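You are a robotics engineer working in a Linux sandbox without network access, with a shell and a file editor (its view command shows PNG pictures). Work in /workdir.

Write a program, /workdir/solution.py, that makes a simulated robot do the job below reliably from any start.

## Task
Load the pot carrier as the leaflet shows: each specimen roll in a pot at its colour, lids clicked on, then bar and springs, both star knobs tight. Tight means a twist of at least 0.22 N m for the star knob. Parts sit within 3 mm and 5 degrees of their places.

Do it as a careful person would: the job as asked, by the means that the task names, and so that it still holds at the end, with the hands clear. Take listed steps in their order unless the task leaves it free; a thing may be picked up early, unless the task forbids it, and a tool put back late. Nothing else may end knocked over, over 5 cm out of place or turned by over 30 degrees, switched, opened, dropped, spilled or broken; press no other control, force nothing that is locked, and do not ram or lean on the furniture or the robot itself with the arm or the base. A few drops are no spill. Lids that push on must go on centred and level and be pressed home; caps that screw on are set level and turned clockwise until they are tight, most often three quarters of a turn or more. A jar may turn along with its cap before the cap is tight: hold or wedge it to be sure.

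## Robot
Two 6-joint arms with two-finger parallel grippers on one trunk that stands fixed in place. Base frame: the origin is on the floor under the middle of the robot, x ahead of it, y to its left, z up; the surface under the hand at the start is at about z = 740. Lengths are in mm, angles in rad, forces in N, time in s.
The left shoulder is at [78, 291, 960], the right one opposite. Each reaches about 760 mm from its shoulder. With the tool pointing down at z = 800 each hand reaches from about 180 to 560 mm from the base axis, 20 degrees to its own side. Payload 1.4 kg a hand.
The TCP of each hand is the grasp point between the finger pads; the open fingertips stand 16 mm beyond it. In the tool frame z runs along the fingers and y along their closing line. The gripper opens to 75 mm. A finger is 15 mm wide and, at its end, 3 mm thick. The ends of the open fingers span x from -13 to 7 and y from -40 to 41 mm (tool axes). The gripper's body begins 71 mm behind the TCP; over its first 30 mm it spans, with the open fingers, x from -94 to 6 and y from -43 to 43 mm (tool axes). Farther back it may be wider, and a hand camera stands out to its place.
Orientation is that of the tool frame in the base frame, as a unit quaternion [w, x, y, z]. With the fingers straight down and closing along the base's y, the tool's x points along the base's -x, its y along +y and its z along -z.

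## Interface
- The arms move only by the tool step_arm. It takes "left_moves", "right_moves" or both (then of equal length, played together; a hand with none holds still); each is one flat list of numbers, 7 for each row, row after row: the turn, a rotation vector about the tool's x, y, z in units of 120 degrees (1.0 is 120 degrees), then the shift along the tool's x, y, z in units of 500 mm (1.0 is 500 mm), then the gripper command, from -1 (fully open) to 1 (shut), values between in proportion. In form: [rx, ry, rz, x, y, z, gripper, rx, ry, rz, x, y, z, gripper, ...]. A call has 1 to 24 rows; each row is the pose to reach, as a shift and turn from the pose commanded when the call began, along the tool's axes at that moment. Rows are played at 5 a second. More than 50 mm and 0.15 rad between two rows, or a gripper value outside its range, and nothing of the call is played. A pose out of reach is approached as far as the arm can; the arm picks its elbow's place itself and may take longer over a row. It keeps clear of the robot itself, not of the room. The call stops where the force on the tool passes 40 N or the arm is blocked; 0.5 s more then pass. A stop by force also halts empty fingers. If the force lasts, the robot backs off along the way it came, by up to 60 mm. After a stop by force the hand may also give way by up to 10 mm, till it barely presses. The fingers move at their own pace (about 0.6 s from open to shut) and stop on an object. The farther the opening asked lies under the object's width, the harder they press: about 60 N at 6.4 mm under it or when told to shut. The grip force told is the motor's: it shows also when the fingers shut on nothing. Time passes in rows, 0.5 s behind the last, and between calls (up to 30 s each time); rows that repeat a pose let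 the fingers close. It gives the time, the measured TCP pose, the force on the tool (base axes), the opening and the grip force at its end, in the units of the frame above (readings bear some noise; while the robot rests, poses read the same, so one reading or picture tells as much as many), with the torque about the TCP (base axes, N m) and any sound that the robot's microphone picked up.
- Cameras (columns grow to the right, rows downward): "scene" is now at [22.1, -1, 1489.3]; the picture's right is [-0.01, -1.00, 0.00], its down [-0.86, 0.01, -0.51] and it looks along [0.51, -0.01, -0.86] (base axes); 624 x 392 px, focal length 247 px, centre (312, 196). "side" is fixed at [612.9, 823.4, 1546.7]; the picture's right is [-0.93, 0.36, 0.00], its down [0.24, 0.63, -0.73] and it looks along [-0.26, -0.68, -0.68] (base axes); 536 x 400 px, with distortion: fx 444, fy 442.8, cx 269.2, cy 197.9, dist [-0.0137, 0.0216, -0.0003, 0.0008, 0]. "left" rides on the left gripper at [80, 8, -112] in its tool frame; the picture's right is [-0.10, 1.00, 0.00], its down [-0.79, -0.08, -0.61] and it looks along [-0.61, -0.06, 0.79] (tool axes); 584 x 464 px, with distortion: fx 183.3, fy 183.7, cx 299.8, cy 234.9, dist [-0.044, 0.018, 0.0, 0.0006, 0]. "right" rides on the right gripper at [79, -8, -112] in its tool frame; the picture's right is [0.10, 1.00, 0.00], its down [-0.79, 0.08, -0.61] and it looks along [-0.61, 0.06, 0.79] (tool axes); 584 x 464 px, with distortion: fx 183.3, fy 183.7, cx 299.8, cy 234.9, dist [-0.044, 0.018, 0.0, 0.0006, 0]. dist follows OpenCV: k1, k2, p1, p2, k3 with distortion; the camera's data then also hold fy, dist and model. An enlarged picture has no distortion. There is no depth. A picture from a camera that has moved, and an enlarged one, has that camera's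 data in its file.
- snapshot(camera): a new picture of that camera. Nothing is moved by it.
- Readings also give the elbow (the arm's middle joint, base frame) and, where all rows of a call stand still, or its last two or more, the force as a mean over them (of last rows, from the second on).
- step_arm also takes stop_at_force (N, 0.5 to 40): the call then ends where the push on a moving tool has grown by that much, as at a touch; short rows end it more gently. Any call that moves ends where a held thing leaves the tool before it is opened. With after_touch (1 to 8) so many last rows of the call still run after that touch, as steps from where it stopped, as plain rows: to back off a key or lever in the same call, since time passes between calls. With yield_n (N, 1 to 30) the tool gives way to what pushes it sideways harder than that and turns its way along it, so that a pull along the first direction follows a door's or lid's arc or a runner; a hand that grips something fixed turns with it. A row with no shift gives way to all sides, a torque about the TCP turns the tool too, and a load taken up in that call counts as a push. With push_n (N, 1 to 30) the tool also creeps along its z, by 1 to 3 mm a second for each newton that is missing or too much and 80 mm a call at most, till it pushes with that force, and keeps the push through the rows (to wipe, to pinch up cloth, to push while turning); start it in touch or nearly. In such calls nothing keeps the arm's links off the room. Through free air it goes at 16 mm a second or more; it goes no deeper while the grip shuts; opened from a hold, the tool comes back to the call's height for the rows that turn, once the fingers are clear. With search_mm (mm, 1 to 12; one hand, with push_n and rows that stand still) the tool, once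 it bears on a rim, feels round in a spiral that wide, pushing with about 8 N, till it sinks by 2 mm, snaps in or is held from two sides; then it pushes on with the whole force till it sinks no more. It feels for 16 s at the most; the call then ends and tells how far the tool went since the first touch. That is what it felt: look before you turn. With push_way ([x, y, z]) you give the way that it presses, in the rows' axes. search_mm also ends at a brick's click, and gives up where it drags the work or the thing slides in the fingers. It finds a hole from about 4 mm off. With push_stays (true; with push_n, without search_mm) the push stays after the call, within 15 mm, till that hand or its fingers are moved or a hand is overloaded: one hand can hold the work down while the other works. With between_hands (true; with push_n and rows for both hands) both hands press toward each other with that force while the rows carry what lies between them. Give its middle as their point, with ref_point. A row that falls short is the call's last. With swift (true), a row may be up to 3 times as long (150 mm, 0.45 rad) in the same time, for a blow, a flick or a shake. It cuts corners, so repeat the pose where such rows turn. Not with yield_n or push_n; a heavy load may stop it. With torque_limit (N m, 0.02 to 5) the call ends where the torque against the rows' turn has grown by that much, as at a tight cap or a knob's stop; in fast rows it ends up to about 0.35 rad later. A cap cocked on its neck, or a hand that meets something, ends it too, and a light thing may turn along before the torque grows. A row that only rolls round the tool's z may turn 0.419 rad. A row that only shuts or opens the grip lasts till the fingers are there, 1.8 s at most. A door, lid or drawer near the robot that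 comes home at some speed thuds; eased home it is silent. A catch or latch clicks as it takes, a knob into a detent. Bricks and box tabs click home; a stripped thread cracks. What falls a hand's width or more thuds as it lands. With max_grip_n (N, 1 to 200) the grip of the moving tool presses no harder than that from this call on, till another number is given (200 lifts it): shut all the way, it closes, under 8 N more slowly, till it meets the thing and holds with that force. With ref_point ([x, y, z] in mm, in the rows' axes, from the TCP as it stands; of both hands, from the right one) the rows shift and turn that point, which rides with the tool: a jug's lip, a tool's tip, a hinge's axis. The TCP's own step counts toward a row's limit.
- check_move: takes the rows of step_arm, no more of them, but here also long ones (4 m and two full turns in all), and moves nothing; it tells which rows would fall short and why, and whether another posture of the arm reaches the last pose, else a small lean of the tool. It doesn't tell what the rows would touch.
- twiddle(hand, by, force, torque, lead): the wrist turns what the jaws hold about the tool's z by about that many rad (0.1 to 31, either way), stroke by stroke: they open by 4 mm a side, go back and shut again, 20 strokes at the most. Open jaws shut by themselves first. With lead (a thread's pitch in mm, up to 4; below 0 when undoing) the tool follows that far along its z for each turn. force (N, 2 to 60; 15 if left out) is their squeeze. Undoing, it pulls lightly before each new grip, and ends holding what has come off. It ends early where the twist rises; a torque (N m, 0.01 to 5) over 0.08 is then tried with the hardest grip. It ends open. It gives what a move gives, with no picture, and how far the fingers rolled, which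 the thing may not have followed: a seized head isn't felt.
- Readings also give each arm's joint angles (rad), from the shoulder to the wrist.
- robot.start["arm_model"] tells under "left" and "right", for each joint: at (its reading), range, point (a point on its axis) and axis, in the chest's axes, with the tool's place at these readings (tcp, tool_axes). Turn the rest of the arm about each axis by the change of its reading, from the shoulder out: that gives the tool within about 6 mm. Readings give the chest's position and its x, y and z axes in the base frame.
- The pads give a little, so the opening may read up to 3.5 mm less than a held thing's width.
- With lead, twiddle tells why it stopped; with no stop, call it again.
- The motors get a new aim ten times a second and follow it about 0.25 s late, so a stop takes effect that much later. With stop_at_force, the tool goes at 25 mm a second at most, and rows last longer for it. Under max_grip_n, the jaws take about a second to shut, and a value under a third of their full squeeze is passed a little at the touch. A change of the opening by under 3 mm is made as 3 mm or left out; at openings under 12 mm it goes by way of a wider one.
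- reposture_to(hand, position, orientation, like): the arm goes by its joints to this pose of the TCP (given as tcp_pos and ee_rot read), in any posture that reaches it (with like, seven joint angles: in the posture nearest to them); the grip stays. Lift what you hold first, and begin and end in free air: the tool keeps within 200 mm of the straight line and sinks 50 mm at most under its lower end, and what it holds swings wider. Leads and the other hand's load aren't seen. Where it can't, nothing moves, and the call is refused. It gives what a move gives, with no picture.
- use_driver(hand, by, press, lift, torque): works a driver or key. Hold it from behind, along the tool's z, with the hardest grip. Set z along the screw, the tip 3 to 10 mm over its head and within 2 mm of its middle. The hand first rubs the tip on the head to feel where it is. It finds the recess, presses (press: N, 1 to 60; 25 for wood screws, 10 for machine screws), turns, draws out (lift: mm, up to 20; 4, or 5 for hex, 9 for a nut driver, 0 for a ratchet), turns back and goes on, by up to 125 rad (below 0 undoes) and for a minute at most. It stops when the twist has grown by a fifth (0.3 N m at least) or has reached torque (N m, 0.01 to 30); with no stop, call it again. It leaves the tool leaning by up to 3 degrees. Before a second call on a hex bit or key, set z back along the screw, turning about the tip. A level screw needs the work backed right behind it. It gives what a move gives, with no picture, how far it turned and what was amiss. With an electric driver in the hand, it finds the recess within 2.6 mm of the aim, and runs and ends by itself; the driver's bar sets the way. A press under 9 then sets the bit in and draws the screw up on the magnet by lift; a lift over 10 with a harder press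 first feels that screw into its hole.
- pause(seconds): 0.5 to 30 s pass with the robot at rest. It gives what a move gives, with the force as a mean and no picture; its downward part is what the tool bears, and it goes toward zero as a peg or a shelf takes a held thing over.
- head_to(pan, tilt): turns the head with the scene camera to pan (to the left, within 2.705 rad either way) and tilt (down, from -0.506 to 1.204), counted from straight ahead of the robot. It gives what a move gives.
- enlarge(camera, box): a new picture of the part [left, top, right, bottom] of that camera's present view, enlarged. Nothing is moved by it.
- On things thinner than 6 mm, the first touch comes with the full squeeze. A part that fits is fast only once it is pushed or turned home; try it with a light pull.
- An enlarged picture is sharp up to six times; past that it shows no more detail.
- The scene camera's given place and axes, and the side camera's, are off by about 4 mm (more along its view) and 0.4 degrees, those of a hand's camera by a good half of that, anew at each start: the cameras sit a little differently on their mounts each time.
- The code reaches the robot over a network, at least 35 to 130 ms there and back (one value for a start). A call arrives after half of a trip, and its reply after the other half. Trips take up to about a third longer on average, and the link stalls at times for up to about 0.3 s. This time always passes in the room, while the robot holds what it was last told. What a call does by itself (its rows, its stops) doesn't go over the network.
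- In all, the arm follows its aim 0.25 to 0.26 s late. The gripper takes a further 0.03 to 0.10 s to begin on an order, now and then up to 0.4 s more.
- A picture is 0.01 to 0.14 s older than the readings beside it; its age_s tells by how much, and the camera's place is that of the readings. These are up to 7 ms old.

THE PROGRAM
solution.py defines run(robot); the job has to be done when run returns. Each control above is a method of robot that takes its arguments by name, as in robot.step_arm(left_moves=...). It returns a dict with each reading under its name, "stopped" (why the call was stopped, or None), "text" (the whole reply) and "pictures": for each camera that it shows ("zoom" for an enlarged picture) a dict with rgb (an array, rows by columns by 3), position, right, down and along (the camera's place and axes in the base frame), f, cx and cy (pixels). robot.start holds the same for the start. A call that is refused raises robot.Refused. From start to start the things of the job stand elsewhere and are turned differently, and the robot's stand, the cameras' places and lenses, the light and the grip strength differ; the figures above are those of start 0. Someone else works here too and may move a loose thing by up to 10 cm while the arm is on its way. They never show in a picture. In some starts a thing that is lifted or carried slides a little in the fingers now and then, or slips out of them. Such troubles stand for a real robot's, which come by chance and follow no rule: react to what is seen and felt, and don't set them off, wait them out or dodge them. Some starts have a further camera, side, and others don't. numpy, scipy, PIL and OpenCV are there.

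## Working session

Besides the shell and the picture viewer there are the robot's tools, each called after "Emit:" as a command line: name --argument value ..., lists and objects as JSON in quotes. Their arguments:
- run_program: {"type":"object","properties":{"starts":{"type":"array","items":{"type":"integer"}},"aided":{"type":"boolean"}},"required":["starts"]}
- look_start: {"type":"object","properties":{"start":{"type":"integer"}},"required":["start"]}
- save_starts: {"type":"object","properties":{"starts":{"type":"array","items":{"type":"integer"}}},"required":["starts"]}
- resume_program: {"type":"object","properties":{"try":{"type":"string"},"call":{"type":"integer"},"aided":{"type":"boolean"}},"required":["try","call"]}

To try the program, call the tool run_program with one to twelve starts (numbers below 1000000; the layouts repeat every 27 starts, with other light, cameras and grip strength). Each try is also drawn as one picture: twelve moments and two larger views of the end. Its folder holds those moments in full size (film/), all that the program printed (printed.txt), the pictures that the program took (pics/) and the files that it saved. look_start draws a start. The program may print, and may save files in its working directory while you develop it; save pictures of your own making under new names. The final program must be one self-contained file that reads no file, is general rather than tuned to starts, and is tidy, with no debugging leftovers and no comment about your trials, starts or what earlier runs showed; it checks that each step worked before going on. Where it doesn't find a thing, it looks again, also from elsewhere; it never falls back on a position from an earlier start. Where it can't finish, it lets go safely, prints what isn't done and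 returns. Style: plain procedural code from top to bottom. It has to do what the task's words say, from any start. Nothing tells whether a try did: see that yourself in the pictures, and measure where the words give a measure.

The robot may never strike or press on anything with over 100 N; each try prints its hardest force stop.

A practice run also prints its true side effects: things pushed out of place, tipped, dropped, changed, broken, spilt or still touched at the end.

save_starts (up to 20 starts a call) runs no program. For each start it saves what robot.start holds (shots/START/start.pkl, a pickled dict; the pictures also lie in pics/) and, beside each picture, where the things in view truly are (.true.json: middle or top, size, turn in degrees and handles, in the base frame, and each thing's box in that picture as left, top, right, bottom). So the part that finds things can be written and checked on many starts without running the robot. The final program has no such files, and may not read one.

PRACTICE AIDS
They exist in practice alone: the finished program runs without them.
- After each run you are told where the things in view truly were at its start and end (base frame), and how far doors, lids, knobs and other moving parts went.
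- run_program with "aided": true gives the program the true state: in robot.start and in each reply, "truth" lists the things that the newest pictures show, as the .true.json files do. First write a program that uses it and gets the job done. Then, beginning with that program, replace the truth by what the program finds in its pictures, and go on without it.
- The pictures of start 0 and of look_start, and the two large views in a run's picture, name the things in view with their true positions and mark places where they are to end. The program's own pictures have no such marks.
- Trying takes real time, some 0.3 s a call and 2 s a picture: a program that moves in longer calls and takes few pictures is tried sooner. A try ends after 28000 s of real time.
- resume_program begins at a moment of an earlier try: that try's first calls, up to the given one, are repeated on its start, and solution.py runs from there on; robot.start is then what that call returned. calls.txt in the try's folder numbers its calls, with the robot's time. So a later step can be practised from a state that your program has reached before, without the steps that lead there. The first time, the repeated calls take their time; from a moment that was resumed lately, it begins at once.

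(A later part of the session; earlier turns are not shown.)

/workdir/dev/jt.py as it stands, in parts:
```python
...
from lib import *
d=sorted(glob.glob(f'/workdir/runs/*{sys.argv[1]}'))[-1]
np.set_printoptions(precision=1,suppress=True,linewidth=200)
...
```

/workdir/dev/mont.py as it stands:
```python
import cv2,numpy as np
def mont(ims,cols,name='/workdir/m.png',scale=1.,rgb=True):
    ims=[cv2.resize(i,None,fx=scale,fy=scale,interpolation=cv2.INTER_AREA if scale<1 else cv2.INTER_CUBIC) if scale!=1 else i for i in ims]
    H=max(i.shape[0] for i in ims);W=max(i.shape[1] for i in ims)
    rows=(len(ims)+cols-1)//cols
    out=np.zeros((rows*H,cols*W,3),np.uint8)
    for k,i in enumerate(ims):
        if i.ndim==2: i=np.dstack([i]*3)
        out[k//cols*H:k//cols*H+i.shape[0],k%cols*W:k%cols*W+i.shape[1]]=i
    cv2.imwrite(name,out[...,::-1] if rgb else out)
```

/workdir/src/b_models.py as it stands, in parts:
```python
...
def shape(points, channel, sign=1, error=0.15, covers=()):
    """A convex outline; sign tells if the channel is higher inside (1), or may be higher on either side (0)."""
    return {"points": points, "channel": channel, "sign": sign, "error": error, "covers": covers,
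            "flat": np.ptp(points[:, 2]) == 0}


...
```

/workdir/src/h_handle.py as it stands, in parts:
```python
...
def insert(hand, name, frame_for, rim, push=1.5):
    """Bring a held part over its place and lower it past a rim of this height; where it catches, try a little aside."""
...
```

```bash
cd /workdir && cat src/d_search.py; grep -n "" runs/032_start204/calls.txt | awk -F'[ ]' 'NR>=700 && NR<=704' | cut -c1-200; ls runs/032_start204/pics | sed -n '1,4p;600,604p'
```

```text
# ----------------------------------------------------------------------------
# Searching the bench for parts whose place is not known
# ----------------------------------------------------------------------------

CELL = 3.0
BENCH = np.stack(np.meshgrid(np.arange(0, 1050, CELL), np.arange(-810, 930, CELL), indexing="ij"), -1)
SPOT = {"pot": (20, 79), "lid": (27, 10), "roll": (17, 35), "spring": (9, 10), "knob": (17, 20)}  # radius, height
FILL = {"pot": 0.55, "lid": 0.3, "roll": 0.15, "spring": 0.1, "knob": 0.5}  # least strength of the channel inside the outline
PROOF = {"carrier": 0.87, "bar": 0.7, "pot": 0.8, "lid": 0.75, "roll": 0.55, "spring": 0.9, "knob": 0.89}  # least share of it found
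BENCH_FRONT = -235.0  # nearer to the robot than this, counted from the carrier, the pictures show the floor

room = {}  # heights of the things on the bench that are not parts of the job


def from_above(views, name, height):
    """A channel of these pictures, laid out on the bench's grid at a height over it; NaN where none shows it."""
    cells = np.dstack([BENCH, np.full(BENCH.shape[:2], TABLE + height)])
    total, weight = np.zeros(BENCH.shape[:2]), np.zeros(BENCH.shape[:2])
    for view in views:
        local = apply(inverse(camera_frame(view)[0]), cells)
        pixels = to_pixels(view, local)
        sharpness = view["focal"][0] / np.maximum(local[..., 2], 45)
        seen = in_picture(view, pixels) & (local[..., 2] > 45) & (sharpness > 0.2) & (sample_at(robot_mask(view), pixels) == 0)
        total += seen * sharpness**4 * sample_at(channel(view, name), pixels)
        weight += seen * sharpness**4
    return np.where(weight > 0, total / np.maximum(weight, 1e-9), np.nan).astype(np.float32)


def spots(views, name, radius, height, least, near=(0, 0), reach=np.inf):
    """Places within reach of another where a channel shows a patch of about this radius, the clearest first."""
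    image = from_above(views, name, height)
    known = np.isfinite(image).astype(np.float32)
    inner, outer = (cv2.GaussianBlur(np.nan_to_num(image), (0, 0), width * radius / CELL)
                    / np.maximum(cv2.GaussianBlur(known, (0, 0), width * radius / CELL), 0.01) for width in (0.55, 1.3))
    strength = (inner - outer) * known
    peaks = (strength > least) & (strength == cv2.dilate(strength, np.ones((5, 5)))) & (np.linalg.norm(BENCH - near[:2], axis=-1) < reach)
    return BENCH[peaks][np.argsort(-strength[peaks])]


def carrier_guesses(views):
    """Poses and label colours for which three or four coloured patches stand in a row like the labels."""
    patches = [(colour, place) for colour in COLOURS for place in spots(views, colour, 10, PLATE_TOP, 0.03)[:20]]
    guesses = []
    for (_, first), (_, second) in itertools.permutations(patches, 2):
        span, along = np.linalg.norm(second - first), unit(second - first)
        steps = round(span / 72)
        if steps not in (2, 3) or abs(span - 72 * steps) > 9 or along[0] * first[1] - along[1] * first[0] < 0:
            continue
        for start in range(4 - steps):
            slots = (first + second) / 2 + np.outer(np.arange(4) - start - steps / 2, 72 * along)
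            nearest = [min((np.linalg.norm(place - slot), colour) for colour, place in patches) for slot in slots]
            colours = [colour if miss < 9 else None for miss, colour in nearest]
            absent = [colour for colour in COLOURS if colour not in colours]
            if len(absent) == colours.count(None) < 2:
                frame = on_bench(slots.mean(0), np.arctan2(along[1], along[0])) @ shift(y=-LABEL_Y)
                guesses.append((len(absent), frame, [colour or absent[0] for colour in colours]))
    return [guess[1:] for guess in sorted(guesses, key=lambda guess: guess[0])[:12]]


def bar_guesses(views):
    """The poses at which a red strip as long as the bar stands out most."""
    image = np.nan_to_num(from_above(views, "red", 10))
    offsets = np.stack(np.meshgrid(*[np.arange(-68, 69) * CELL] * 2, indexing="ij"), -1)
    best = []
    for yaw in np.radians(np.arange(-180, 0, 2)):
        along, across = np.abs(offsets @ turn(2, yaw)[:2, :2]).transpose(2, 0, 1)
        inside, around = (along < 182) & (across < 14), (along < 200) & (across < 30)
        kernel = (inside / inside.sum() - 0.7 * (around & ~inside) / (around & ~inside).sum()).astype(np.float32)
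        strength = cv2.filter2D(np.minimum(image, 0.35), -1, kernel, borderType=cv2.BORDER_CONSTANT)
        best.append((strength.max(), on_bench(BENCH.reshape(-1, 2)[strength.argmax()], yaw)))
    return [(frame, ()) for _, frame in sorted(best, key=lambda entry: -entry[0])[:2]]


def colour_at(view, pixels):
    """The strength and the name of the colour that shows most at these pixels."""
    return max((np.percentile(sample_at(channel(view, colour), pixels), 70), colour) for colour in COLOURS)


def slide_to_fit(view, name, spread):
    """Slide a part over the bench to where its first outline fits a picture best; returns that fit's score and pose."""
    for line in visible_outlines(view, [name])[:1]:
        if len(line["depth"]) > 0.5 * line["total"]:
            slope = line["slopes"].mean(0)[:2].T
            move, score = best_move(view, line, slope @ slope.T * spread**2)
            inside = (line["pixels"] + line["pixels"].mean(0)) / 2 + move
            score *= min(1.0, 0.55 + 0.5 * len(line["depth"]) / line["total"])
            filling, least = (line["shape"]["channel"], FILL[things[name]["kind"]]) if line["shape"]["sign"] else ("strange", 0.3)
            score *= min(1.0, np.median(sample_at(channel(view, filling), inside)) / least)
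            if things[name]["kind"] == "roll":
                outside = line["pixels"] + move + line["normals"] * (3 + 6 * view["focal"][0] / line["depth"].mean())
                score -= 0.5 * np.mean(sample_at(channel(view, "busy"), outside) > 0.22)
                score *= colour_at(view, inside)[1] in things[name]["colours"]
            return score, shift(*np.linalg.solve(slope, move)) @ where(name)
    return 0.0, where(name)


def mark_strange(view):
    """Give a picture a channel for all that is neither plain bench nor a known part."""
    known, camera = np.zeros(view["size"][::-1], np.uint8), inverse(camera_frame(view)[0])
    for name in things:
        for solid in things[name]["solids"]:
            paint(known, view, apply(camera @ where(name), corners_of(solid, 3)))
    view["channels"]["strange"] = np.clip(np.maximum(channel(view, "busy"), channel(view, "dark")), 0, 0.5) * (known == 0)


def best_views(views, place, count):
    """The pictures that show a place largest and are not hidden there."""
    ranked = []
    for number, view in enumerate(views):
        local = apply(inverse(camera_frame(view)[0]), [place])
        pixels, sharpness = to_pixels(view, local), view["focal"][0] / max(local[0, 2], 45)
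        if local[0, 2] > 45 and in_picture(view, pixels).all() and sample_at(robot_mask(view), pixels)[0] == 0:
            ranked.append((sharpness * (1 if in_picture(view, pixels, 35 * sharpness).all() else 0.5), number))
    return [views[number] for _, number in sorted(ranked, reverse=True)[:count]]


def part_guesses(views, name, near, spread, tilt):
    """The poses at which the outline of a round part at this tilt fits best, with a liking for those near a place."""
    kind, scored = things[name]["kind"], []
    if tilt == 0:
        places = spots(views, things[name]["shapes"][0]["channel"], *SPOT[kind], 0.03, near, 1.7 * spread)[:40]
    else:
        places = spots(views, "strange" if kind == "pot" else things[name]["shapes"][0]["channel"], 1.3 * SIZE[kind][0], SIZE[kind][0], 0.03, near, 1.7 * spread)
        places = [place for place in places if clutter_round(place) < 0.4 and clutter_round(place, (5, 12)) < 0.9][:12]
    for place in places:
        for view, yaw in itertools.product(best_views(views, [*place, TABLE + 20], 2), np.radians(range(0, 360, 15) if tilt % 180 else [0])):
            put(name, None, resting(kind, place, yaw, tilt), np.zeros(6))
            if stands_free(name):
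                score, frame = slide_to_fit(view, name, 6 if tilt == 0 else 0.5 * SIZE[kind][0])
                scored.append((score - 0.4 * max(np.linalg.norm(place - near[:2]) / spread - 1, 0) - 0.3 * clutter_round(place), frame))
    scored.sort(key=lambda entry: -entry[0])
    if DEBUG: VERBOSE and log('  guesses', name, tilt, [(round(float(s), 2), f[:2, 3].round().tolist()) for s, f in scored[:8]])
    return [(frame, things[name]["colours"]) for score, frame in scored[:10 if tilt % 180 else 4] if score > (0.3 if tilt else 0.44)]


def try_guess(views, name):
    """Fit a part to the pictures; returns the share of its main outline that is found, and the evidence of all its outlines."""
    shares = np.reshape([fit_view(view, [name])[name] for view in views], (-1, 2))
    evidence = sum((line["good"].sum() - 0.4 * len(line["good"])) / line["total"] for view in views for line in view["lines"])
    return shares.prod(1).sum() / max(shares[:, 0].sum(), 0.6), evidence


def search(views, name, kind, colours=(), last=None):
    """Look for a part in these pictures; it joins the known things if it is found. Near its last pose it may have fallen over."""
    for view in views:
        mark_strange(view)
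    add_thing(name, kind, np.eye(4), colours)
    if kind not in SPOT:
        guesses = carrier_guesses(views) if kind == "carrier" else bar_guesses(views)
    elif last is None:
        guesses = part_guesses(views, name, where("carrier")[:3, 3], 480, 0)
    else:
        guesses = [(at_rest(kind, last), colours)]
        guesses += [guess for tilt in TILTS[kind] for guess in part_guesses(views, name, last[:3, 3], 220, tilt)]
    before, fits = (belief["mean"].copy(), belief["cov"].copy()), []
    for frame, labels in guesses:
        add_thing(name, kind, frame, labels)
        unsettle(name, 5)
        share, evidence = try_guess(best_views(views, middle_of(name), 3) if kind in SPOT else views, name)
        if DEBUG: VERBOSE and log('  share', name, round(share, 2), round(evidence, 2), where(name)[:3, 3], where(name)[:3, 2])
        if share > PROOF[kind] * (1 if frame[2, 2] > 0.9 else 0.75) and stands_free(name):
            if last is None:
                return True
            doubt = clutter_round(middle_of(name), (5, 12)) + np.linalg.norm((frame - last)[:2, 3]) / 500 + 0.2 * (frame[2, 2] < 0.9)
            fits.append((evidence - doubt, things[name], belief["mean"], belief["cov"]))
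        belief["mean"], belief["cov"] = before[0].copy(), before[1].copy()
    if fits:
        _, things[name], belief["mean"], belief["cov"] = max(fits, key=lambda fit: fit[0])
    else:
        del things[name]
    return bool(fits)


def refit(views, name, moves, sigmas):
    """Try a part after each of these moves in its own frame; returns whether it fits the pictures better than it did, and is moved."""
    parent, nominal = things[name]["parent"], things[name]["nominal"]
    before, frame = (belief["mean"].copy(), belief["cov"].copy()), nominal @ small_pose(value(name))
    fits = [(try_guess(views, name)[1] / len(views) + 0.06, None)]
    for move in moves:
        belief["mean"], belief["cov"] = before[0].copy(), before[1].copy()
        put(name, parent, frame @ move, sigmas)
        evidence, fitted = try_guess(views, name)[1] / len(views), move @ small_pose(value(name))
        doubt = 0.22 * np.tanh(np.linalg.norm([*fitted[:3, 3], *60 * vector_of(fitted[:3, :3])]) / 10)
        fits.append((evidence - doubt, fitted))
    belief["mean"], belief["cov"], things[name]["nominal"] = *before, nominal
    best = max(fits, key=lambda fit: fit[0])[1]
    if DEBUG: log('   refit', name, 'stay', round(float(fits[0][0]), 2), 'best', round(float(max(f[0] for f in fits[1:])), 2), best is not None and (best[:3, 3], np.degrees(vector_of(best[:3, :3]))))
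    if best is not None:
        put(name, parent, frame @ best, np.divide(sigmas, 2))
    return best is not None


def stands_free(name):
    """Whether a part is within the arms' range and does not stand inside another."""
    kind = things[name]["kind"]
    place = where(name)[:3, 3] if kind == "carrier" else middle_of(name)
    return (distance_from(nearer_hand(place), place) < 820
            and all(solid_distance(solid, apply(inverse(where(other)), place)) > 0.4 * SIZE[kind][0]
                    for other in things if other != name for solid in things[other]["solids"]))


def clutter_round(place, radii=(15, 45, 75)):
    """The share of the bench round a place that foreign things took up when all the parts were last accounted for."""
    around = np.vstack([circle(radius, 0, *place[:2], count=12)[:, :2] for radius in radii])
    return np.mean(sample_at(room["foreign"], ((around - BENCH[0, 0]) / CELL)[:, ::-1]) > 0) if "foreign" in room else 0.0


def map_clutter(views):
    """Heights that anything other than the job's parts can have, from where the bench does not look plain; NaN where unseen."""
    image = from_above(views, "busy", 0)
    eye, own = camera_frame(views[0])[0][:3, 3], np.zeros(image.shape, np.uint8)
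    for name in things:
        for solid in things[name]["solids"]:
            corners = apply(where(name), corners_of(solid, 9))
            shadow = eye[:2] + (corners[:, :2] - eye[:2]) * (eye[2] - TABLE) / np.maximum(eye[2] - corners[:, 2:], 20)
            cv2.fillConvexPoly(own, cv2.convexHull(((shadow - BENCH[0, 0]) / CELL)[:, ::-1].round().astype(np.int32)), 1)
    depth = (BENCH - where("carrier")[:2, 3]) @ where("carrier")[:2, 1]
    busy = ((np.nan_to_num(image) > 0.33) & (own == 0) & (depth > BENCH_FRONT)).astype(np.uint8)
    _, labels, stats, _ = cv2.connectedComponentsWithStats(busy)
    solid = ((stats[:, cv2.CC_STAT_AREA] > 30)[labels] & (busy > 0)).astype(np.uint8)
    solid = cv2.morphologyEx(solid, cv2.MORPH_CLOSE, cv2.getStructuringElement(cv2.MORPH_ELLIPSE, (25, 25)))
    solid = cv2.morphologyEx(solid, cv2.MORPH_OPEN, np.ones((4, 4)))
    heights, standing = np.zeros(image.shape, np.float32), solid > 0
    for height in range(10, int(min(251, eye[2] - TABLE - 30)), 10):
        heights[standing] = height
        shadow = eye[:2] + (BENCH - eye[:2]) * (eye[2] - TABLE) / (eye[2] - TABLE - height)
        standing &= sample_at(solid, ((shadow - BENCH[0, 0]) / CELL)[..., ::-1]) > 0
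    return np.where(np.isfinite(image) & (np.linalg.norm(BENCH - eye[:2], axis=-1) < 1.5 * (eye[2] - TABLE)), heights, np.nan)
700:700 1145.7 s step_arm
701:701 1149.6 s step_arm
702:702 1149.7 s snapshot
703:703 1149.8 s enlarge
704:704 1158.8 s step_arm
000_left.json
000_left.png
000_right.json
000_right.png
397_left.png
398_zoom.json
398_zoom.png
416_scene.json
416_scene.png
```

```bash
cd /workdir && cat src/c_estimate.py | sed -n 1,460p
```

```text
# ----------------------------------------------------------------------------
# What is known: one Kalman filter over the arms' errors, the cameras' mounts
# and the pose of every part
# ----------------------------------------------------------------------------

FLEX = np.radians([0, 0.05, 0.025, 0.45, 1.15, 0])  # rad per N m of gravity torque
BACKLASH = np.radians([0.11, 0, 0, 0, 0, 0])  # gravity takes it up in the other joints
PLAY = np.radians([0.06, 0.045, 0.045, 0.08, 0.1, 0.07])  # what is left unexplained in each joint
BASE_PITCH = np.radians(-0.8)
MID_REACH = np.radians([0, 46, -35, -11, 0, 0])
ON_TABLE = np.array([1, 1, 0, 0, 0, 0.0])

belief = {}  # mean, covariance and the named slots in them
arms = {}  # per hand: joint angles as read, opening, load and the pose last commanded
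things = {}  # per part: kind, the frame it hangs on, its nominal pose there, its shapes


def start_belief():
    """At first only this is known: a hand may be turned by degrees, but at mid reach its TCP reads nearly true."""
    belief.update(mean=np.zeros(0), cov=np.zeros((0, 0)), slots={})
    things.clear()
    set_slot("scene", [3, 3, 6, 0.007, 0.007, 0.007])
    for hand in SIDE:
        set_slot((hand, "base"), [30, 30, 30, 0.003, 0.007, 0.003])
        set_slot((hand, "offset"), np.radians([0.5, 0.5, 0.4, 3, 2.2, 1.6]))
        set_slot((hand, "flex"), np.radians([0, 0.015, 0.025, 0.12, 0.35, 0]))
        set_slot((hand, "play"), PLAY)
        set_slot((hand, "mount"), [2, 2.5, 3.5, 0.003, 0.003, 0.003])
        value((hand, "base"))[4] = BASE_PITCH
        tool, rate = tool_frame(hand, MID_REACH)
        rows = twist_rows(np.tile(tool[:3, 3], (3, 1)), np.eye(3)) @ rate / 3.0
        correct((belief["mean"], belief["cov"]), rows.T @ rows, rows.T @ (forward(hand, MID_REACH) - tool)[:3, 3] / 3.0)


def set_slot(name, sigmas):
    """Start six values afresh at zero, with these spreads and tied to nothing."""
    if name not in belief["slots"]:
        size = len(belief["mean"])
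        belief["slots"][name] = slice(size, size + 6)
        belief["mean"] = np.pad(belief["mean"], (0, 6))
        belief["cov"] = np.pad(belief["cov"], (0, 6))
    slot = belief["slots"][name]
    belief["mean"][slot] = belief["cov"][slot] = belief["cov"][:, slot] = 0
    belief["cov"][slot, slot] = np.diag(np.square(sigmas))


def loosen(name, sigmas):
    slot = belief["slots"][name]
    belief["cov"][slot, slot] += np.diag(np.square(sigmas))


def value(name):
    return belief["mean"][belief["slots"][name]]


def joint_errors(hand, q):
    """True minus read joint angles, and the gravity torques behind the flex."""
    torques = gravity_torques(*chain(hand, q), arms[hand]["load"])
    return value((hand, "offset")) + (FLEX + value((hand, "flex"))) * torques, torques


def attach(parent, parent_rate, nominal, name):
    """A frame that hangs on another by the six values of a slot, and its twist per unit of the belief."""
    frame = parent @ nominal @ small_pose(value(name))
    axes, rate = frame[:3, :3], parent_rate.copy()
    slot = belief["slots"][name]
    rate[:3, slot] += np.hstack([(parent @ nominal)[:3, :3], np.cross(frame[:3, 3], axes.T).T])
    rate[3:, slot.start + 3:slot.stop] += axes
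    return frame, rate


def base_error(hand):
    return shift(*shoulder(hand)) @ small_pose(value((hand, "base"))) @ shift(*-shoulder(hand))


def tool_pose(hand, q):
    """Where the tool truly is when the joints truly stand at q."""
    return base_error(hand) @ forward(hand, q)


def joints_for(hand, tool):
    """The true joint angles for a true tool pose, or None where the arm is too short."""
    return solve_joints(hand, inverse(base_error(hand)) @ tool)


def tool_frame(hand, q):
    """Believed pose of a tool at these readings, and its twist per unit of the belief."""
    errors, torques = joint_errors(hand, q)
    tool, points, axes = chain(hand, q + errors + value((hand, "play")))
    base, rate = attach(*frame_of(None), shift(*shoulder(hand)), (hand, "base"))
    points, axes = apply(base, points - shoulder(hand)), axes @ base[:3, :3].T
    screws = np.hstack([np.cross(points, axes), axes]).T
    rate[:, belief["slots"][hand, "offset"]] = rate[:, belief["slots"][hand, "play"]] = screws
    rate[:, belief["slots"][hand, "flex"]] = screws * torques
    return base_error(hand) @ tool, rate


def frame_of(name):
    """Believed pose of the base (None), a tool or a part, and its twist per unit of the belief."""
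    if name is None:
        return np.eye(4), np.zeros((6, len(belief["mean"])))
    if name in SIDE:
        return tool_frame(name, arms[name]["q"])
    return attach(*frame_of(things[name]["parent"]), things[name]["nominal"], name)


def where(name):
    if name in things:
        return where(things[name]["parent"]) @ things[name]["nominal"] @ small_pose(value(name))
    return np.eye(4) if name is None else frame_of(name)[0]


def middle_of(name):
    return apply(where(name), [0, 0, SIZE[things[name]["kind"]][1] / 2])


def tilt_of(name):
    """How far (degrees) a part's axis is from upright."""
    return np.degrees(np.arccos(np.clip(where(name)[2, 2], -1, 1)))


def is_raised(name):
    """Whether a part is off the bench's top."""
    return min(apply(where(name), corners_of(solid))[:, 2].min() for solid in things[name]["solids"]) > TABLE + 2


def lies_flat(name):
    """Whether a part rests on the bench with one of its ends."""
    return abs(where(name)[2, 2]) > 0.95 and not is_raised(name)


def loose(kind=None):
    """The parts, of one kind or of any, that are neither held nor loaded."""
    return [name for name, thing in things.items() if thing["parent"] is None and thing["kind"] in ([kind] if kind else SIZE)]


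def camera_frame(view):
    """Believed pose of a picture's camera and its twist; a kept picture, with no camera named, has a fixed pose."""
    if view["camera"] in SIDE:
        return attach(*frame_of(view["camera"]), HAND_CAMERA[view["camera"]], (view["camera"], "mount"))
    if view["camera"] == "scene":
        return attach(*frame_of(None), view["pose"], "scene")
    return view["pose"], frame_of(None)[1]


def put(name, parent, nominal, sigmas):
    """Believe a part to be at this pose in its parent's frame."""
    things[name].update(parent=parent, nominal=nominal)
    set_slot(name, sigmas)


def add_thing(name, kind, frame, colours=()):
    things[name] = {"kind": kind, "colours": colours, "shapes": shapes_of(kind, colours), "solids": solids_of(kind)}
    put(name, None, frame, np.zeros(6))


def unsettle(name, spread):
    """Allow that a loose part has slid and turned; one that lies on something else may also have tilted."""
    frame, slot, raised = where(name), belief["slots"][name], is_raised(name)
    sigmas = spread * np.array([1, 1, raised, raised / 30, raised / 30, 1 / 150 if frame[2, 2] > 0.9 else 1 / 35])
    root = np.kron(np.eye(2), frame[:3, :3].T) * sigmas
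    belief["cov"][slot, slot] += root @ root.T


def note_joints(hand, read):
    """Take in new motor angles; the links follow after their backlash, and what was learnt about their play fades."""
    q = np.clip(arms[hand]["q"], read - BACKLASH, read + BACKLASH)
    travel, slot = np.abs(q - arms[hand]["q"]), belief["slots"][hand, "play"]
    kept, play = np.exp(-travel / 0.15), PLAY.copy()
    if travel[2] > 0.002 and min(q[2], arms[hand]["q"][2]) < STRAIGHT + LEAST_BEND:
        kept[2], play[2] = 0, PLAY[2] + 0.15 * max(STRAIGHT + LEAST_BEND - q[2], 0)
    belief["mean"][slot] *= kept
    belief["cov"][slot] *= kept[:, None]
    belief["cov"][:, slot] *= kept
    loosen((hand, "play"), np.sqrt((1 - kept**2) * play**2 + np.minimum(travel / 2, 0.4 * PLAY) ** 2 * kept**2))
    arms[hand].update(q=q, read=read)


def correct(prior, information, pull):
    """Set the belief to the prior corrected by a measurement, linearised at the present mean."""
    mean, cov = prior
    posterior = np.linalg.solve(np.eye(len(mean)) + cov @ information, cov)
    belief["cov"] = (posterior + posterior.T) / 2
    belief["mean"] = mean + belief["cov"] @ (pull + information @ (belief["mean"] - mean))


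# ----------------------------------------------------------------------------
# Pictures: outlines of the known shapes are fitted to colour edges
# ----------------------------------------------------------------------------

SIZE_ERROR = 0.3  # mm by which a whole outline may look too large or too small


def make_view(camera, picture):
    """A picture with its lens, scaled so that the grey bench reads 1 in each colour."""
    rgb = picture["rgb"].astype(np.float32)
    sample = rgb[::4, ::4].reshape(-1, 3) + 1
    sample = sample[sample.mean(1) > 0.55 * np.percentile(sample.mean(1), 80)]
    grey = np.ones(3)
    for spread in (0.3, 0.15, 0.08):
        scaled = sample / grey
        plain = np.ptp(scaled, axis=1) < spread * scaled.mean(1)
        grey = np.median(sample[plain], 0) if plain.sum() > 50 else grey
    axes = np.array([picture["right"], picture["down"], picture["along"]]).T
    return {"camera": camera, "rgb": rgb / (grey if grey.max() > 1 else 128).astype(np.float32), "channels": {},
            "pose": pose(Rotation.from_matrix(axes).as_matrix(), picture["position"]),
            "focal": np.array([picture["f"], picture.get("fy", picture["f"])]),
            "centre": np.array([picture["cx"], picture["cy"]]) - 0.5,
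            "dist": np.array(picture.get("dist", np.zeros(5)), float), "size": np.array(rgb.shape[1::-1])}


def channel(view, name):
    """How strongly each pixel shows a colour, darkness or any pattern; about 0 on the bench."""
    if name not in view["channels"]:
        red, green, blue = cv2.split(cv2.GaussianBlur(view["rgb"], (0, 0), 0.6))
        light, window = (red + green + blue) / 3, np.ones((5, 5))
        chroma = {"red": lambda: red - np.maximum(green, blue),
                  "yellow": lambda: np.minimum(red, green) - blue,
                  "green": lambda: 1.5 * (green - np.maximum(red, blue)),
                  "blue": lambda: 1.3 * (blue - np.maximum(red, green)),
                  "teal": lambda: 1.3 * (np.minimum(green, blue) - red)}
        if name in chroma:
            image = np.clip(chroma[name]() / (0.4 + 0.6 * light), 0, 0.9)
        elif name == "dark":
            image = 1 - np.maximum(np.maximum(red, green), blue)
        elif name == "busy":
            image = np.maximum(1 - (cv2.erode(light, window) + 0.1) / (cv2.dilate(light, window) + 0.1),
                               np.ptp([red, green, blue], axis=0) / (light + 0.2))
        else:
            gap = 2 * int(4 * view["focal"][0] / max(view["pose"][2, 3] - TABLE, 120)) + 1  # spans a roll's white seam
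            image = np.clip(3 * channel(view, name.removeprefix("pale ")) - 0.1, 0, 0.4)
            image = cv2.morphologyEx(image, cv2.MORPH_CLOSE, np.ones((gap, gap)))
        view["channels"][name] = image
    return view["channels"][name]


def to_pixels(view, local):
    """Pixels of points given in the camera's frame."""
    flat = local[..., :2] / np.maximum(local[..., 2:], 1.0)
    k1, k2, p1, p2, k3 = view["dist"]
    x, y = flat[..., 0], flat[..., 1]
    r2 = np.minimum(x * x + y * y, 5.0)
    radial = 1 + r2 * (k1 + r2 * (k2 + r2 * k3))
    bent = np.stack([x * radial + 2 * p1 * x * y + p2 * (r2 + 2 * x * x),
                     y * radial + p1 * (r2 + 2 * y * y) + 2 * p2 * x * y], -1)
    return bent * view["focal"] + view["centre"]


def sample_at(image, pixels):
    grid = np.asarray(pixels, np.float32).reshape(-1, pixels.shape[-2], 2)
    return cv2.remap(image, grid, None, cv2.INTER_LINEAR, borderMode=cv2.BORDER_REPLICATE).reshape(pixels.shape[:-1])


def in_picture(view, pixels, margin=3):
    return np.all((pixels > margin) & (pixels < view["size"] - 1 - margin), -1)


def outline(view, camera, points):
    """Samples along the outline of convex points: their places, pixels, outward normals and pixel gradients."""
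    local = apply(inverse(camera), points)
    if local[:, 2].min() < 15:
        return None
    order = cv2.convexHull((1000 * local[:, :2] / local[:, 2:]).astype(np.float32), returnPoints=False).ravel()
    corners = local[np.r_[order, order[0]]]
    run = np.r_[0, np.cumsum(np.linalg.norm(np.diff(corners[:, :2] / corners[:, 2:], axis=0), axis=1))] * view["focal"][0]
    if run[-1] < 14 or len(order) < 3:
        return None
    count = int(np.clip(run[-1] / 4, 16, 110))
    marks = (np.arange(count) + 0.5) * run[-1] / count
    index = np.searchsorted(run, marks) - 1
    share = ((marks - run[index]) / (run[index + 1] - run[index]))[:, None]
    near, far = (1 - share) / corners[index, 2:], share / corners[index + 1, 2:]
    local = (near * corners[index] + far * corners[index + 1]) / (near + far)
    pixels = to_pixels(view, local)
    slopes = (to_pixels(view, local[:, None] + 0.01 * np.eye(3)) - pixels[:, None]) / 0.01
    along = unit(np.einsum("ni,nij->nj", corners[index + 1] - corners[index], slopes))
    normals = np.c_[along[:, 1], -along[:, 0]]
    return {"places": apply(camera, local), "pixels": pixels, "normals": normals, "depth": local[:, 2],
            "slopes": camera[:3, :3] @ slopes}


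def ray_hits(solid, origin, targets, swell):
    """Whether the stretches from origin to each target pass through a solid (all in the solid's frame)."""
    rays = targets - origin
    rays = np.where(np.abs(rays) < 1e-9, 1e-9, rays)
    if len(solid) == 2:
        low, high = (np.array(solid[0]) - swell - origin) / rays, (np.array(solid[1]) + swell - origin) / rays
        enter, leave = np.minimum(low, high).max(1), np.maximum(low, high).min(1)
    else:
        x, y, radius, bottom, top = solid
        offset, square = origin[:2] - (x, y), np.sum(rays[:, :2] ** 2, 1)
        middle = -(rays[:, :2] @ offset) / square
        half = middle**2 - (offset @ offset - (radius + swell) ** 2) / square
        half = np.sqrt(np.maximum(half, 0)) - (half < 0)
        low, high = (bottom - origin[2]) / rays[:, 2], (top + swell - origin[2]) / rays[:, 2]
        enter, leave = np.maximum(middle - half, np.minimum(low, high)), np.minimum(middle + half, np.maximum(low, high))
    return (enter < leave) & (leave > 0) & ((1 - enter) * np.linalg.norm(rays, axis=1) > 3 * swell + 2)


def paint(mask, view, local):
    """Fill the outline of convex points, given in the camera's frame."""
    local = local[local[:, 2] > 5]
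    if len(local) > 2:
        cv2.fillConvexPoly(mask, cv2.convexHull(np.clip(to_pixels(view, local), -3000, 3000).astype(np.int32)), 1)


def robot_mask(view):
    """Pixels in which the robot's own hands, arms or platform may hide the bench."""
    if "mask" in view:
        return view["mask"]
    camera, mask = camera_frame(view)[0], np.zeros(view["size"][::-1], np.uint8)
    paint(mask, view, apply(inverse(camera), PLATFORM))
    for hand in SIDE:
        tool = inverse(camera) @ where(hand)
        for piece in gripper_pieces(arms[hand]["opening"]):
            paint(mask, view, apply(tool, piece))
        _, points, axes = chain(hand, arms[hand]["q"])
        elbow_tip = points[2] + LINKS[2, 2] * unit(np.cross(points[3] - points[2], axes[2]))
        joints = [points[0] - 120 * UP, *points[1:3], elbow_tip, *points[3:5], apply(where(hand), HAND_CAMERA[hand][:3, 3])]
        joints = apply(inverse(camera), joints)
        for start, end, radius in zip(joints, joints[1:], (55, 58) if hand == view["camera"] else (55, 58, 62, 52, 70, 26)):
            if min(start[2], end[2]) > 60:
                paint(mask, view, np.vstack([circle(radius, 0, count=12) + joint for joint in (start, end)]))
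    reach = int(2 + view["focal"][0] * 0.012)
    view["mask"] = cv2.dilate(mask, cv2.getStructuringElement(cv2.MORPH_ELLIPSE, (2 * reach + 1,) * 2))
    return view["mask"]


def visible_outlines(view, names):
    """The outlines of these parts as they should appear, without the samples that something hides."""
    camera, camera_rate = camera_frame(view)
    found = []
    for name in names:
        frame, rate = frame_of(name)
        eye = apply(inverse(frame), camera[:3, 3])
        for form in things[name]["shapes"]:
            edge_on = form["flat"] and unit(eye - form["points"].mean(0))[2] < (0.06 if things[name]["parent"] in SIDE else 0.2)
            line = None if edge_on else outline(view, camera, apply(frame, form["points"]))
            if line is not None and in_picture(view, line["pixels"]).sum() > 4:
                line["pixels"] -= 0.5 * form["sign"] * line["normals"]  # blur makes a dark or coloured patch look smaller
                for cover in form["covers"]:
                    line["depth"][ray_hits(cover, eye, apply(inverse(frame), line["places"]), 0.5)] = 0
                found.append({**line, "thing": name, "shape": form, "rate": rate - camera_rate, "total": len(line["depth"])})
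    if not found:
        return found
    places, pixels, depth = (np.concatenate([line[key] for line in found]) for key in ("places", "pixels", "depth"))
    owners = np.concatenate([[line["thing"]] * line["total"] for line in found])
    seen = in_picture(view, pixels) & (depth > 45) & (sample_at(robot_mask(view), pixels) == 0)
    for name in things:
        frame, check = where(name), np.flatnonzero(seen if name == "carrier" else seen & (owners != name))
        origin, targets = apply(inverse(frame), camera[:3, 3]), apply(inverse(frame), places[check])
        for solid in things[name]["solids"]:
            seen[check[ray_hits(solid, origin, targets, -0.8 if name == "carrier" else 1.0)]] = False
    for line, keep in zip(found, np.split(seen, np.cumsum([line["total"] for line in found])[:-1])):
        for key in ("places", "pixels", "normals", "depth", "slopes"):
            line[key] = line[key][keep]
    return [line for line in found if len(line["depth"]) > 4]


def twist_rows(places, gradients):
    return np.c_[gradients, np.cross(places, gradients)]


def blur_of(view, line):
    """Half the width (px) over which an edge of this outline is judged."""
    return float(np.clip(line["shape"]["error"] * view["focal"][0] / line["depth"].mean(), 1.0, 4.0))


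def contrast(view, line, moves):
    """How well an outline, moved by each of these pixel offsets, parts its colour from the surroundings."""
    image, step = channel(view, line["shape"]["channel"]), (0.7 + blur_of(view, line)) * line["normals"]
    pixels = line["pixels"] + moves[:, None]
    drop = sample_at(image, pixels - step) - sample_at(image, pixels + step)
    return np.clip(drop if line["shape"]["sign"] else np.abs(drop), -0.1, 0.35).mean(1) / 0.35


def best_move(view, line, spread):
    """The pixel offset at which an outline fits best, within a covariance, and its score."""
    reach = np.minimum(3.5 * np.sqrt(np.diag(spread)), 110)
    step = max(1.0, reach.max() / 30)
    moves = np.stack(np.meshgrid(*[np.arange(-r, r + step, step) for r in reach]), -1).reshape(-1, 2)
    distance = np.einsum("ni,ij,nj->n", moves, np.linalg.inv(spread), moves)
    moves, distance = moves[distance < 13], distance[distance < 13]
    scores = contrast(view, line, moves)
    best = np.argmax(scores - 0.012 * distance)
    return moves[best], scores[best]


def align_roughly(view, names):
    """Find whole outlines one by one, each narrowing the search for the next."""
    mean = belief["mean"].copy()
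    lines = [line for line in visible_outlines(view, names) if line["shape"]["sign"] > 0 and len(line["depth"]) > 0.45 * line["total"]]
    for line in sorted(lines, key=lambda line: (line["shape"]["channel"] == "dark", line["thing"] != "carrier", line["depth"].mean())):
        rows = twist_rows(np.tile(line["places"].mean(0), (2, 1)), line["slopes"].mean(0).T) @ line["rate"]
        noise = np.eye(2) * (1.0 + 0.01 * np.ptp(line["pixels"], axis=0).max() + blur_of(view, line)) ** 2
        spread = rows @ belief["cov"] @ rows.T + noise
        if np.trace(spread) < 2 * np.trace(noise) or np.trace(spread) > 2 * 70**2:
            continue
        move, score = best_move(view, {**line, "pixels": line["pixels"] + rows @ (belief["mean"] - mean)}, spread)
        if score > 0.4:
            gain = belief["cov"] @ rows.T @ np.linalg.inv(spread)
            belief["mean"] = belief["mean"] + gain @ move
            belief["cov"] = belief["cov"] - gain @ rows @ belief["cov"]


def find_edges(view, line, reach):
    """Offset along each normal to the best edge within reach (px), and that edge's strength."""
    half = blur_of(view, line)
    steps = np.arange(-int(2 * (reach.max() + half)) - 2, int(2 * (reach.max() + half)) + 3) / 2
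    image, along = channel(view, line["shape"]["channel"]), line["normals"][:, ::-1] * [-1, 1]
    pixels = line["pixels"][:, None] + steps[:, None] * line["normals"][:, None]
    profile = np.mean([sample_at(image, pixels + side * along[:, None]) for side in (-1, 0, 1)], 0)
    gap = int(round(2 * half))
    drop = profile[:, :-2 * gap] - profile[:, 2 * gap:]
    drop = cv2.blur(drop, (2 * (gap // 2) - 1, 1))
    drop, steps = (drop * line["shape"]["sign"] if line["shape"]["sign"] else np.abs(drop)), steps[gap:-gap]
    left, middle, right = drop[:, :-2], drop[:, 1:-1], drop[:, 2:]
    peaks = (middle >= left) & (middle > right) & (np.abs(steps[1:-1]) <= reach[:, None])
    worth = np.where(peaks, middle * np.exp(-1.2 * (steps[1:-1] / reach[:, None]) ** 2), -1)
    pick = np.arange(len(drop)), worth.argmax(1)
    fine = (left[pick] - right[pick]) / np.minimum(left[pick] - 2 * middle[pick] + right[pick], -1e-6) / 4
    return steps[1:-1][pick[1]] + np.clip(fine, -0.25, 0.25), np.where(worth[pick] > 0, middle[pick], 0)


def fit_view(view, names, rounds=4):
    """Correct the belief by one picture; returns per part the share of its outline in view and of that found."""
    prior = belief["mean"].copy(), belief["cov"].copy()
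    align_roughly(view, names)
    for number in range(rounds):
        lines = visible_outlines(view, names)
        information, pull = np.zeros_like(belief["cov"]), np.zeros_like(belief["mean"])
        for line in lines:
            rows = twist_rows(line["places"], np.einsum("nij,nj->ni", line["slopes"], line["normals"]))
            noise = np.hypot(0.3, line["shape"]["error"] * view["focal"][0] / line["depth"])
            spread = np.sqrt(np.einsum("ni,ij,nj->n", rows, line["rate"] @ belief["cov"] @ line["rate"].T, rows) + 1e-9)
            slack = np.minimum(np.hypot(spread, noise) + 1.0 * 0.4**number, 12)
            line["offset"], strength = find_edges(view, line, 3 * slack + 0.5)
            faint = 0.12 if line["shape"]["sign"] else 0.05
            line["good"] = (strength > faint) & (np.abs(line["offset"]) < 2.5 * noise + 0.7)
            weights = (strength > faint) / (1 + (line["offset"] / (1.5 * slack)) ** 2) ** 2 / noise**2 * 6 / line["total"]
            line["weights"] = weights = weights * ((strength > faint).mean() > 0.35) * (line["shape"]["sign"] != 0 or number > 0)
            size_weight = (line["depth"].mean() / view["focal"][0] / SIZE_ERROR) ** 2
            rows_apart = rows - weights @ rows / (weights.sum() + size_weight)
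            information += line["rate"].T @ (rows_apart.T * weights @ rows) @ line["rate"]
            pull += line["rate"].T @ (rows_apart.T @ (weights * line["offset"]))
        correct(prior, information, pull)
    view["lines"] = lines
    support = {}
    for name in names:
        own = [line for line in lines if line["thing"] == name]
        own = [line for line in own if line["shape"]["sign"]] if name == "carrier" else own[:1]
        seen = sum(len(line["good"]) for line in own)
        support[name] = (seen / max(sum(line["total"] for line in own), 1), sum(line["good"].sum() for line in own) / max(seen, 1))
    return support
```

```bash
cd /workdir && ls runs/032_start204/pics | grep -v json | awk '{print}' | sed -n '1,400p' | tr '\n' ' ' | cut -c1-1500; echo; grep -E "snapshot|enlarge" runs/032_start204/calls.txt | awk '$2>940 && $2<1130 {printf "%s:%s:%s ", $1,$2,substr($4,1,4)}' | cut -c1-2500; cat dev/fv.py
```

```text
000_left.png 000_right.png 000_scene.png 000_side.png 014_scene.png 015_zoom.png 016_zoom.png 017_zoom.png 018_zoom.png 019_zoom.png 020_zoom.png 022_scene.png 023_zoom.png 024_zoom.png 025_zoom.png 026_zoom.png 027_zoom.png 028_zoom.png 034_left.png 035_zoom.png 036_left.png 037_zoom.png 040_left.png 041_zoom.png 042_left.png 043_zoom.png 045_left.png 046_zoom.png 047_left.png 048_zoom.png 059_right.png 060_zoom.png 061_right.png 062_zoom.png 065_right.png 066_zoom.png 067_right.png 068_zoom.png 070_right.png 071_zoom.png 072_right.png 073_zoom.png 083_left.png 084_zoom.png 085_scene.png 086_zoom.png 088_left.png 089_zoom.png 091_left.png 092_zoom.png 1001_scene.png 1002_zoom.png 1003_zoom.png 1004_zoom.png 1005_zoom.png 1006_zoom.png 1007_zoom.png 1009_scene.png 1010_zoom.png 1011_zoom.png 1012_zoom.png 1013_zoom.png 1014_zoom.png 1015_zoom.png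 1017_scene.png 1018_zoom.png 1019_zoom.png 1020_zoom.png 1021_zoom.png 1022_zoom.png 1023_zoom.png 1027_right.png 1028_zoom.png 1031_right.png 1032_zoom.png 1039_left.png 103_left.png 1040_zoom.png 1042_left.png 1043_zoom.png 1045_left.png 1046_zoom.png 1048_left.png 1049_zoom.png 104_zoom.png 1051_left.png 1052_zoom.png 1056_left.png 1057_zoom.png 1064_right.png 1065_zoom.png 1067_right.png 1068_zoom.png 1070_right.png 1071_zoom.png 1073_right.png 1074_zoom.png 1079_scene.png 1080_zoom.png 1081_zoom.png 1082_zoom.png 1083_zoom.png 1084_zoom.png 1085_zoom.png 1087_scene.png 1088_zoom.png 1089_zoom.png 108_left.png 1090_zoom.png 1091_

639:971.7:snap 640:971.8:enla 645:991.6:snap 646:991.9:enla 647:992.1:snap 648:992.2:enla 650:994.3:snap 651:994.5:enla 656:1013.7:snap 657:1013.9:enla 658:1014.0:enla 659:1014.1:enla 660:1014.3:enla 661:1014.4:enla 662:1014.6:enla 666:1033.1:snap 667:1033.2:enla 670:1040.2:snap 671:1040.3:enla 678:1071.7:snap 679:1071.8:enla 681:1079.8:snap 682:1079.9:enla 684:1088.2:snap 685:1088.4:enla 687:1096.4:snap 688:1096.5:enla 690:1104.9:snap 691:1105.0:enla 694:1115.3:snap 695:1115.4:enla 
# fv.py "016_start103:148,149 016_start111:19" cols scale
import sys,glob,cv2
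sys.path.insert(0,'/workdir/dev')
from mont import mont
ims=[]
for spec in sys.argv[1].split():
    r,ns=spec.split(':')
    d=sorted(glob.glob(f'/workdir/runs/*{r}'))[-1]
    ims+=[cv2.imread(f'{d}/f{n:03d}.jpg') for n in eval(ns+',' if not ns.startswith('r') else ns)]
mont([i for i in ims if i is not None],int(sys.argv[2]) if len(sys.argv)>2 else 3,rgb=False,scale=float(sys.argv[3]) if len(sys.argv)>3 else .75)
```

```bash
cd /workdir && cat > dev/pv.py <<'E'
# pv.py RUN_start "645,646" cols scale : montage of a run's own pictures
import sys,glob,cv2
sys.path.insert(0,'/workdir/dev')
from mont import mont
d=sorted(glob.glob(f'/workdir/runs/*{sys.argv[1]}'))[-1]
ims=[]
for n in eval(sys.argv[2]+',' if not sys.argv[2].startswith('r') else sys.argv[2]):
    f=glob.glob(f'{d}/pics/{n:03d}_*.png')
    if f:
        i=cv2.imread(f[0]); i=cv2.resize(i,(int(i.shape[1]*464/i.shape[0]),464)); cv2.putText(i,f[0].split('/')[-1][:-4],(5,25),0,.8,(0,0,255),2); ims.append(i)
mont(ims,int(sys.argv[3]) if len(sys.argv)>3 else 3,rgb=False,scale=float(sys.argv[4]) if len(sys.argv)>4 else .75)
E
python3 dev/pv.py 032_start204 "645,646,648,651,666,667,670,671,662" 3 0.75
```

```text
(no output)
```

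View /workdir/m.png

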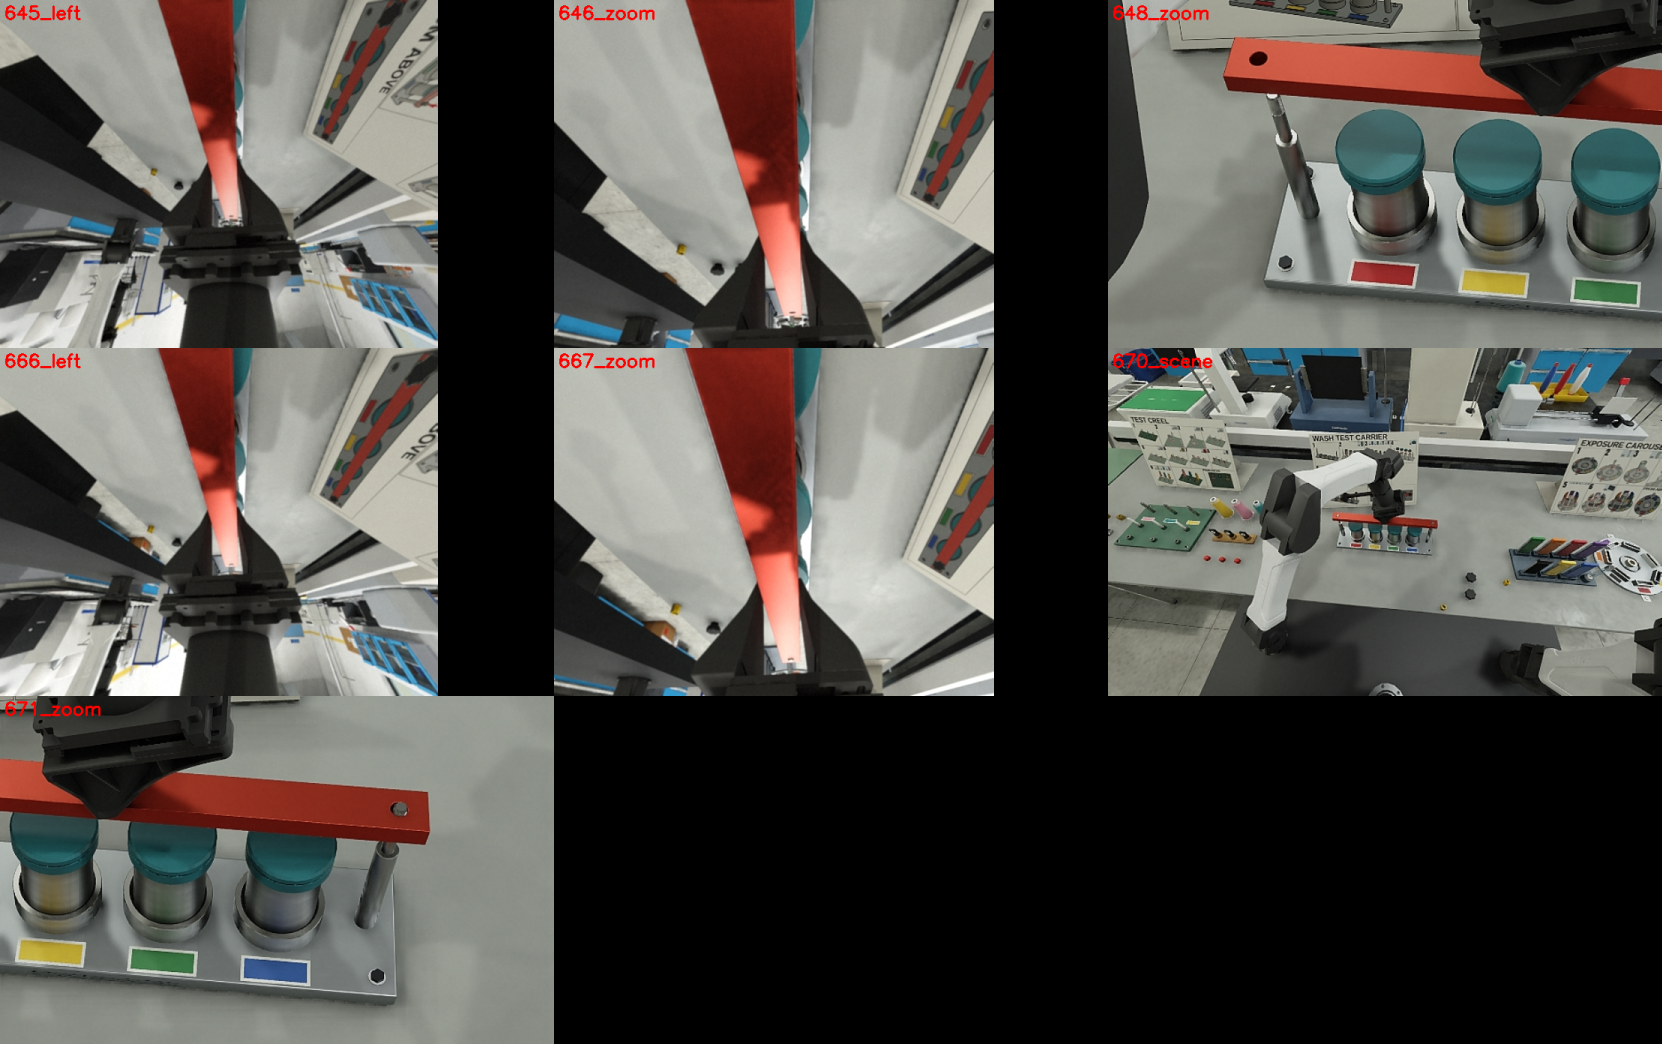

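```bash
cd /workdir && ls runs/032_start204/pics | grep -v json | sort -n | awk -F_ '$1>670 && $1<800' | sed 's/.png//' | tr '\n' ' ' | cut -c1-1500; sed -n '670,740p' runs/032_start204/calls.txt | awk '{printf "%s:%s:%s ", $1,$2,substr($4,1,4)}'
```

```text
671_zoom 682_scene 683_zoom 688_left 689_zoom 690_scene 691_zoom 693_left 694_zoom 699_scene 700_zoom 701_zoom 702_zoom 703_zoom 704_zoom 705_zoom 709_right 710_zoom 713_right 714_zoom 722_left 723_zoom 725_left 726_zoom 728_left 729_zoom 731_left 732_zoom 734_left 735_zoom 738_left 739_zoom 747_right 748_zoom 750_right 751_zoom 753_right 754_zoom 756_right 757_zoom 763_scene 764_zoom 765_zoom 766_zoom 767_zoom 768_zoom 769_zoom 771_scene 772_zoom 773_zoom 774_zoom 775_zoom 776_zoom 777_zoom 779_scene 780_zoom 781_zoom 782_zoom 783_zoom 784_zoom 785_zoom 789_right 790_zoom 793_right 794_zoom 
670:1040.2:snap 671:1040.3:enla 672:1049.3:step 673:1054.7:step 674:1060.2:step 675:1062.6:step 676:1068.3:step 677:1071.5:step 678:1071.7:snap 679:1071.8:enla 680:1079.6:step 681:1079.8:snap 682:1079.9:enla 683:1088.1:step 684:1088.2:snap 685:1088.4:enla 686:1096.2:step 687:1096.4:snap 688:1096.5:enla 689:1104.7:step 690:1104.9:snap 691:1105.0:enla 692:1113.9:step 693:1115.1:step 694:1115.3:snap 695:1115.4:enla 696:1125.1:step 697:1130.5:step 698:1134.5:step 699:1140.3:step 700:1145.7:step 701:1149.6:step 702:1149.7:snap 703:1149.8:enla 704:1158.8:step 705:1158.9:snap 706:1159.0:enla 707:1168.6:step 708:1168.8:snap 709:1168.9:enla 710:1177.5:step 711:1177.6:snap 712:1177.8:enla 713:1188.1:step 714:1193.6:step 715:1196.8:step 716:1198.3:head 717:1198.5:snap 718:1198.6:enla 719:1198.7:enla 720:1198.9:enla 721:1199.0:enla 722:1199.1:enla 723:1199.3:enla 724:1206.1:head 725:1206.2:snap 726:1206.3:enla 727:1206.5:enla 728:1206.6:enla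 729:1206.8:enla 730:1206.9:enla 731:1207.0:enla 732:1213.8:head 733:1213.9:snap 734:1214.1:enla 735:1214.2:enla 736:1214.3:enla 737:1214.5:enla 738:1214.6:enla 739:1214.8:enla 740:1223.1:step 
```

```bash
cd /workdir && python3 dev/pv.py 032_start204 "688,689,691,693,694,705,709,710,714" 3 0.75
```

```text
(no output)
```

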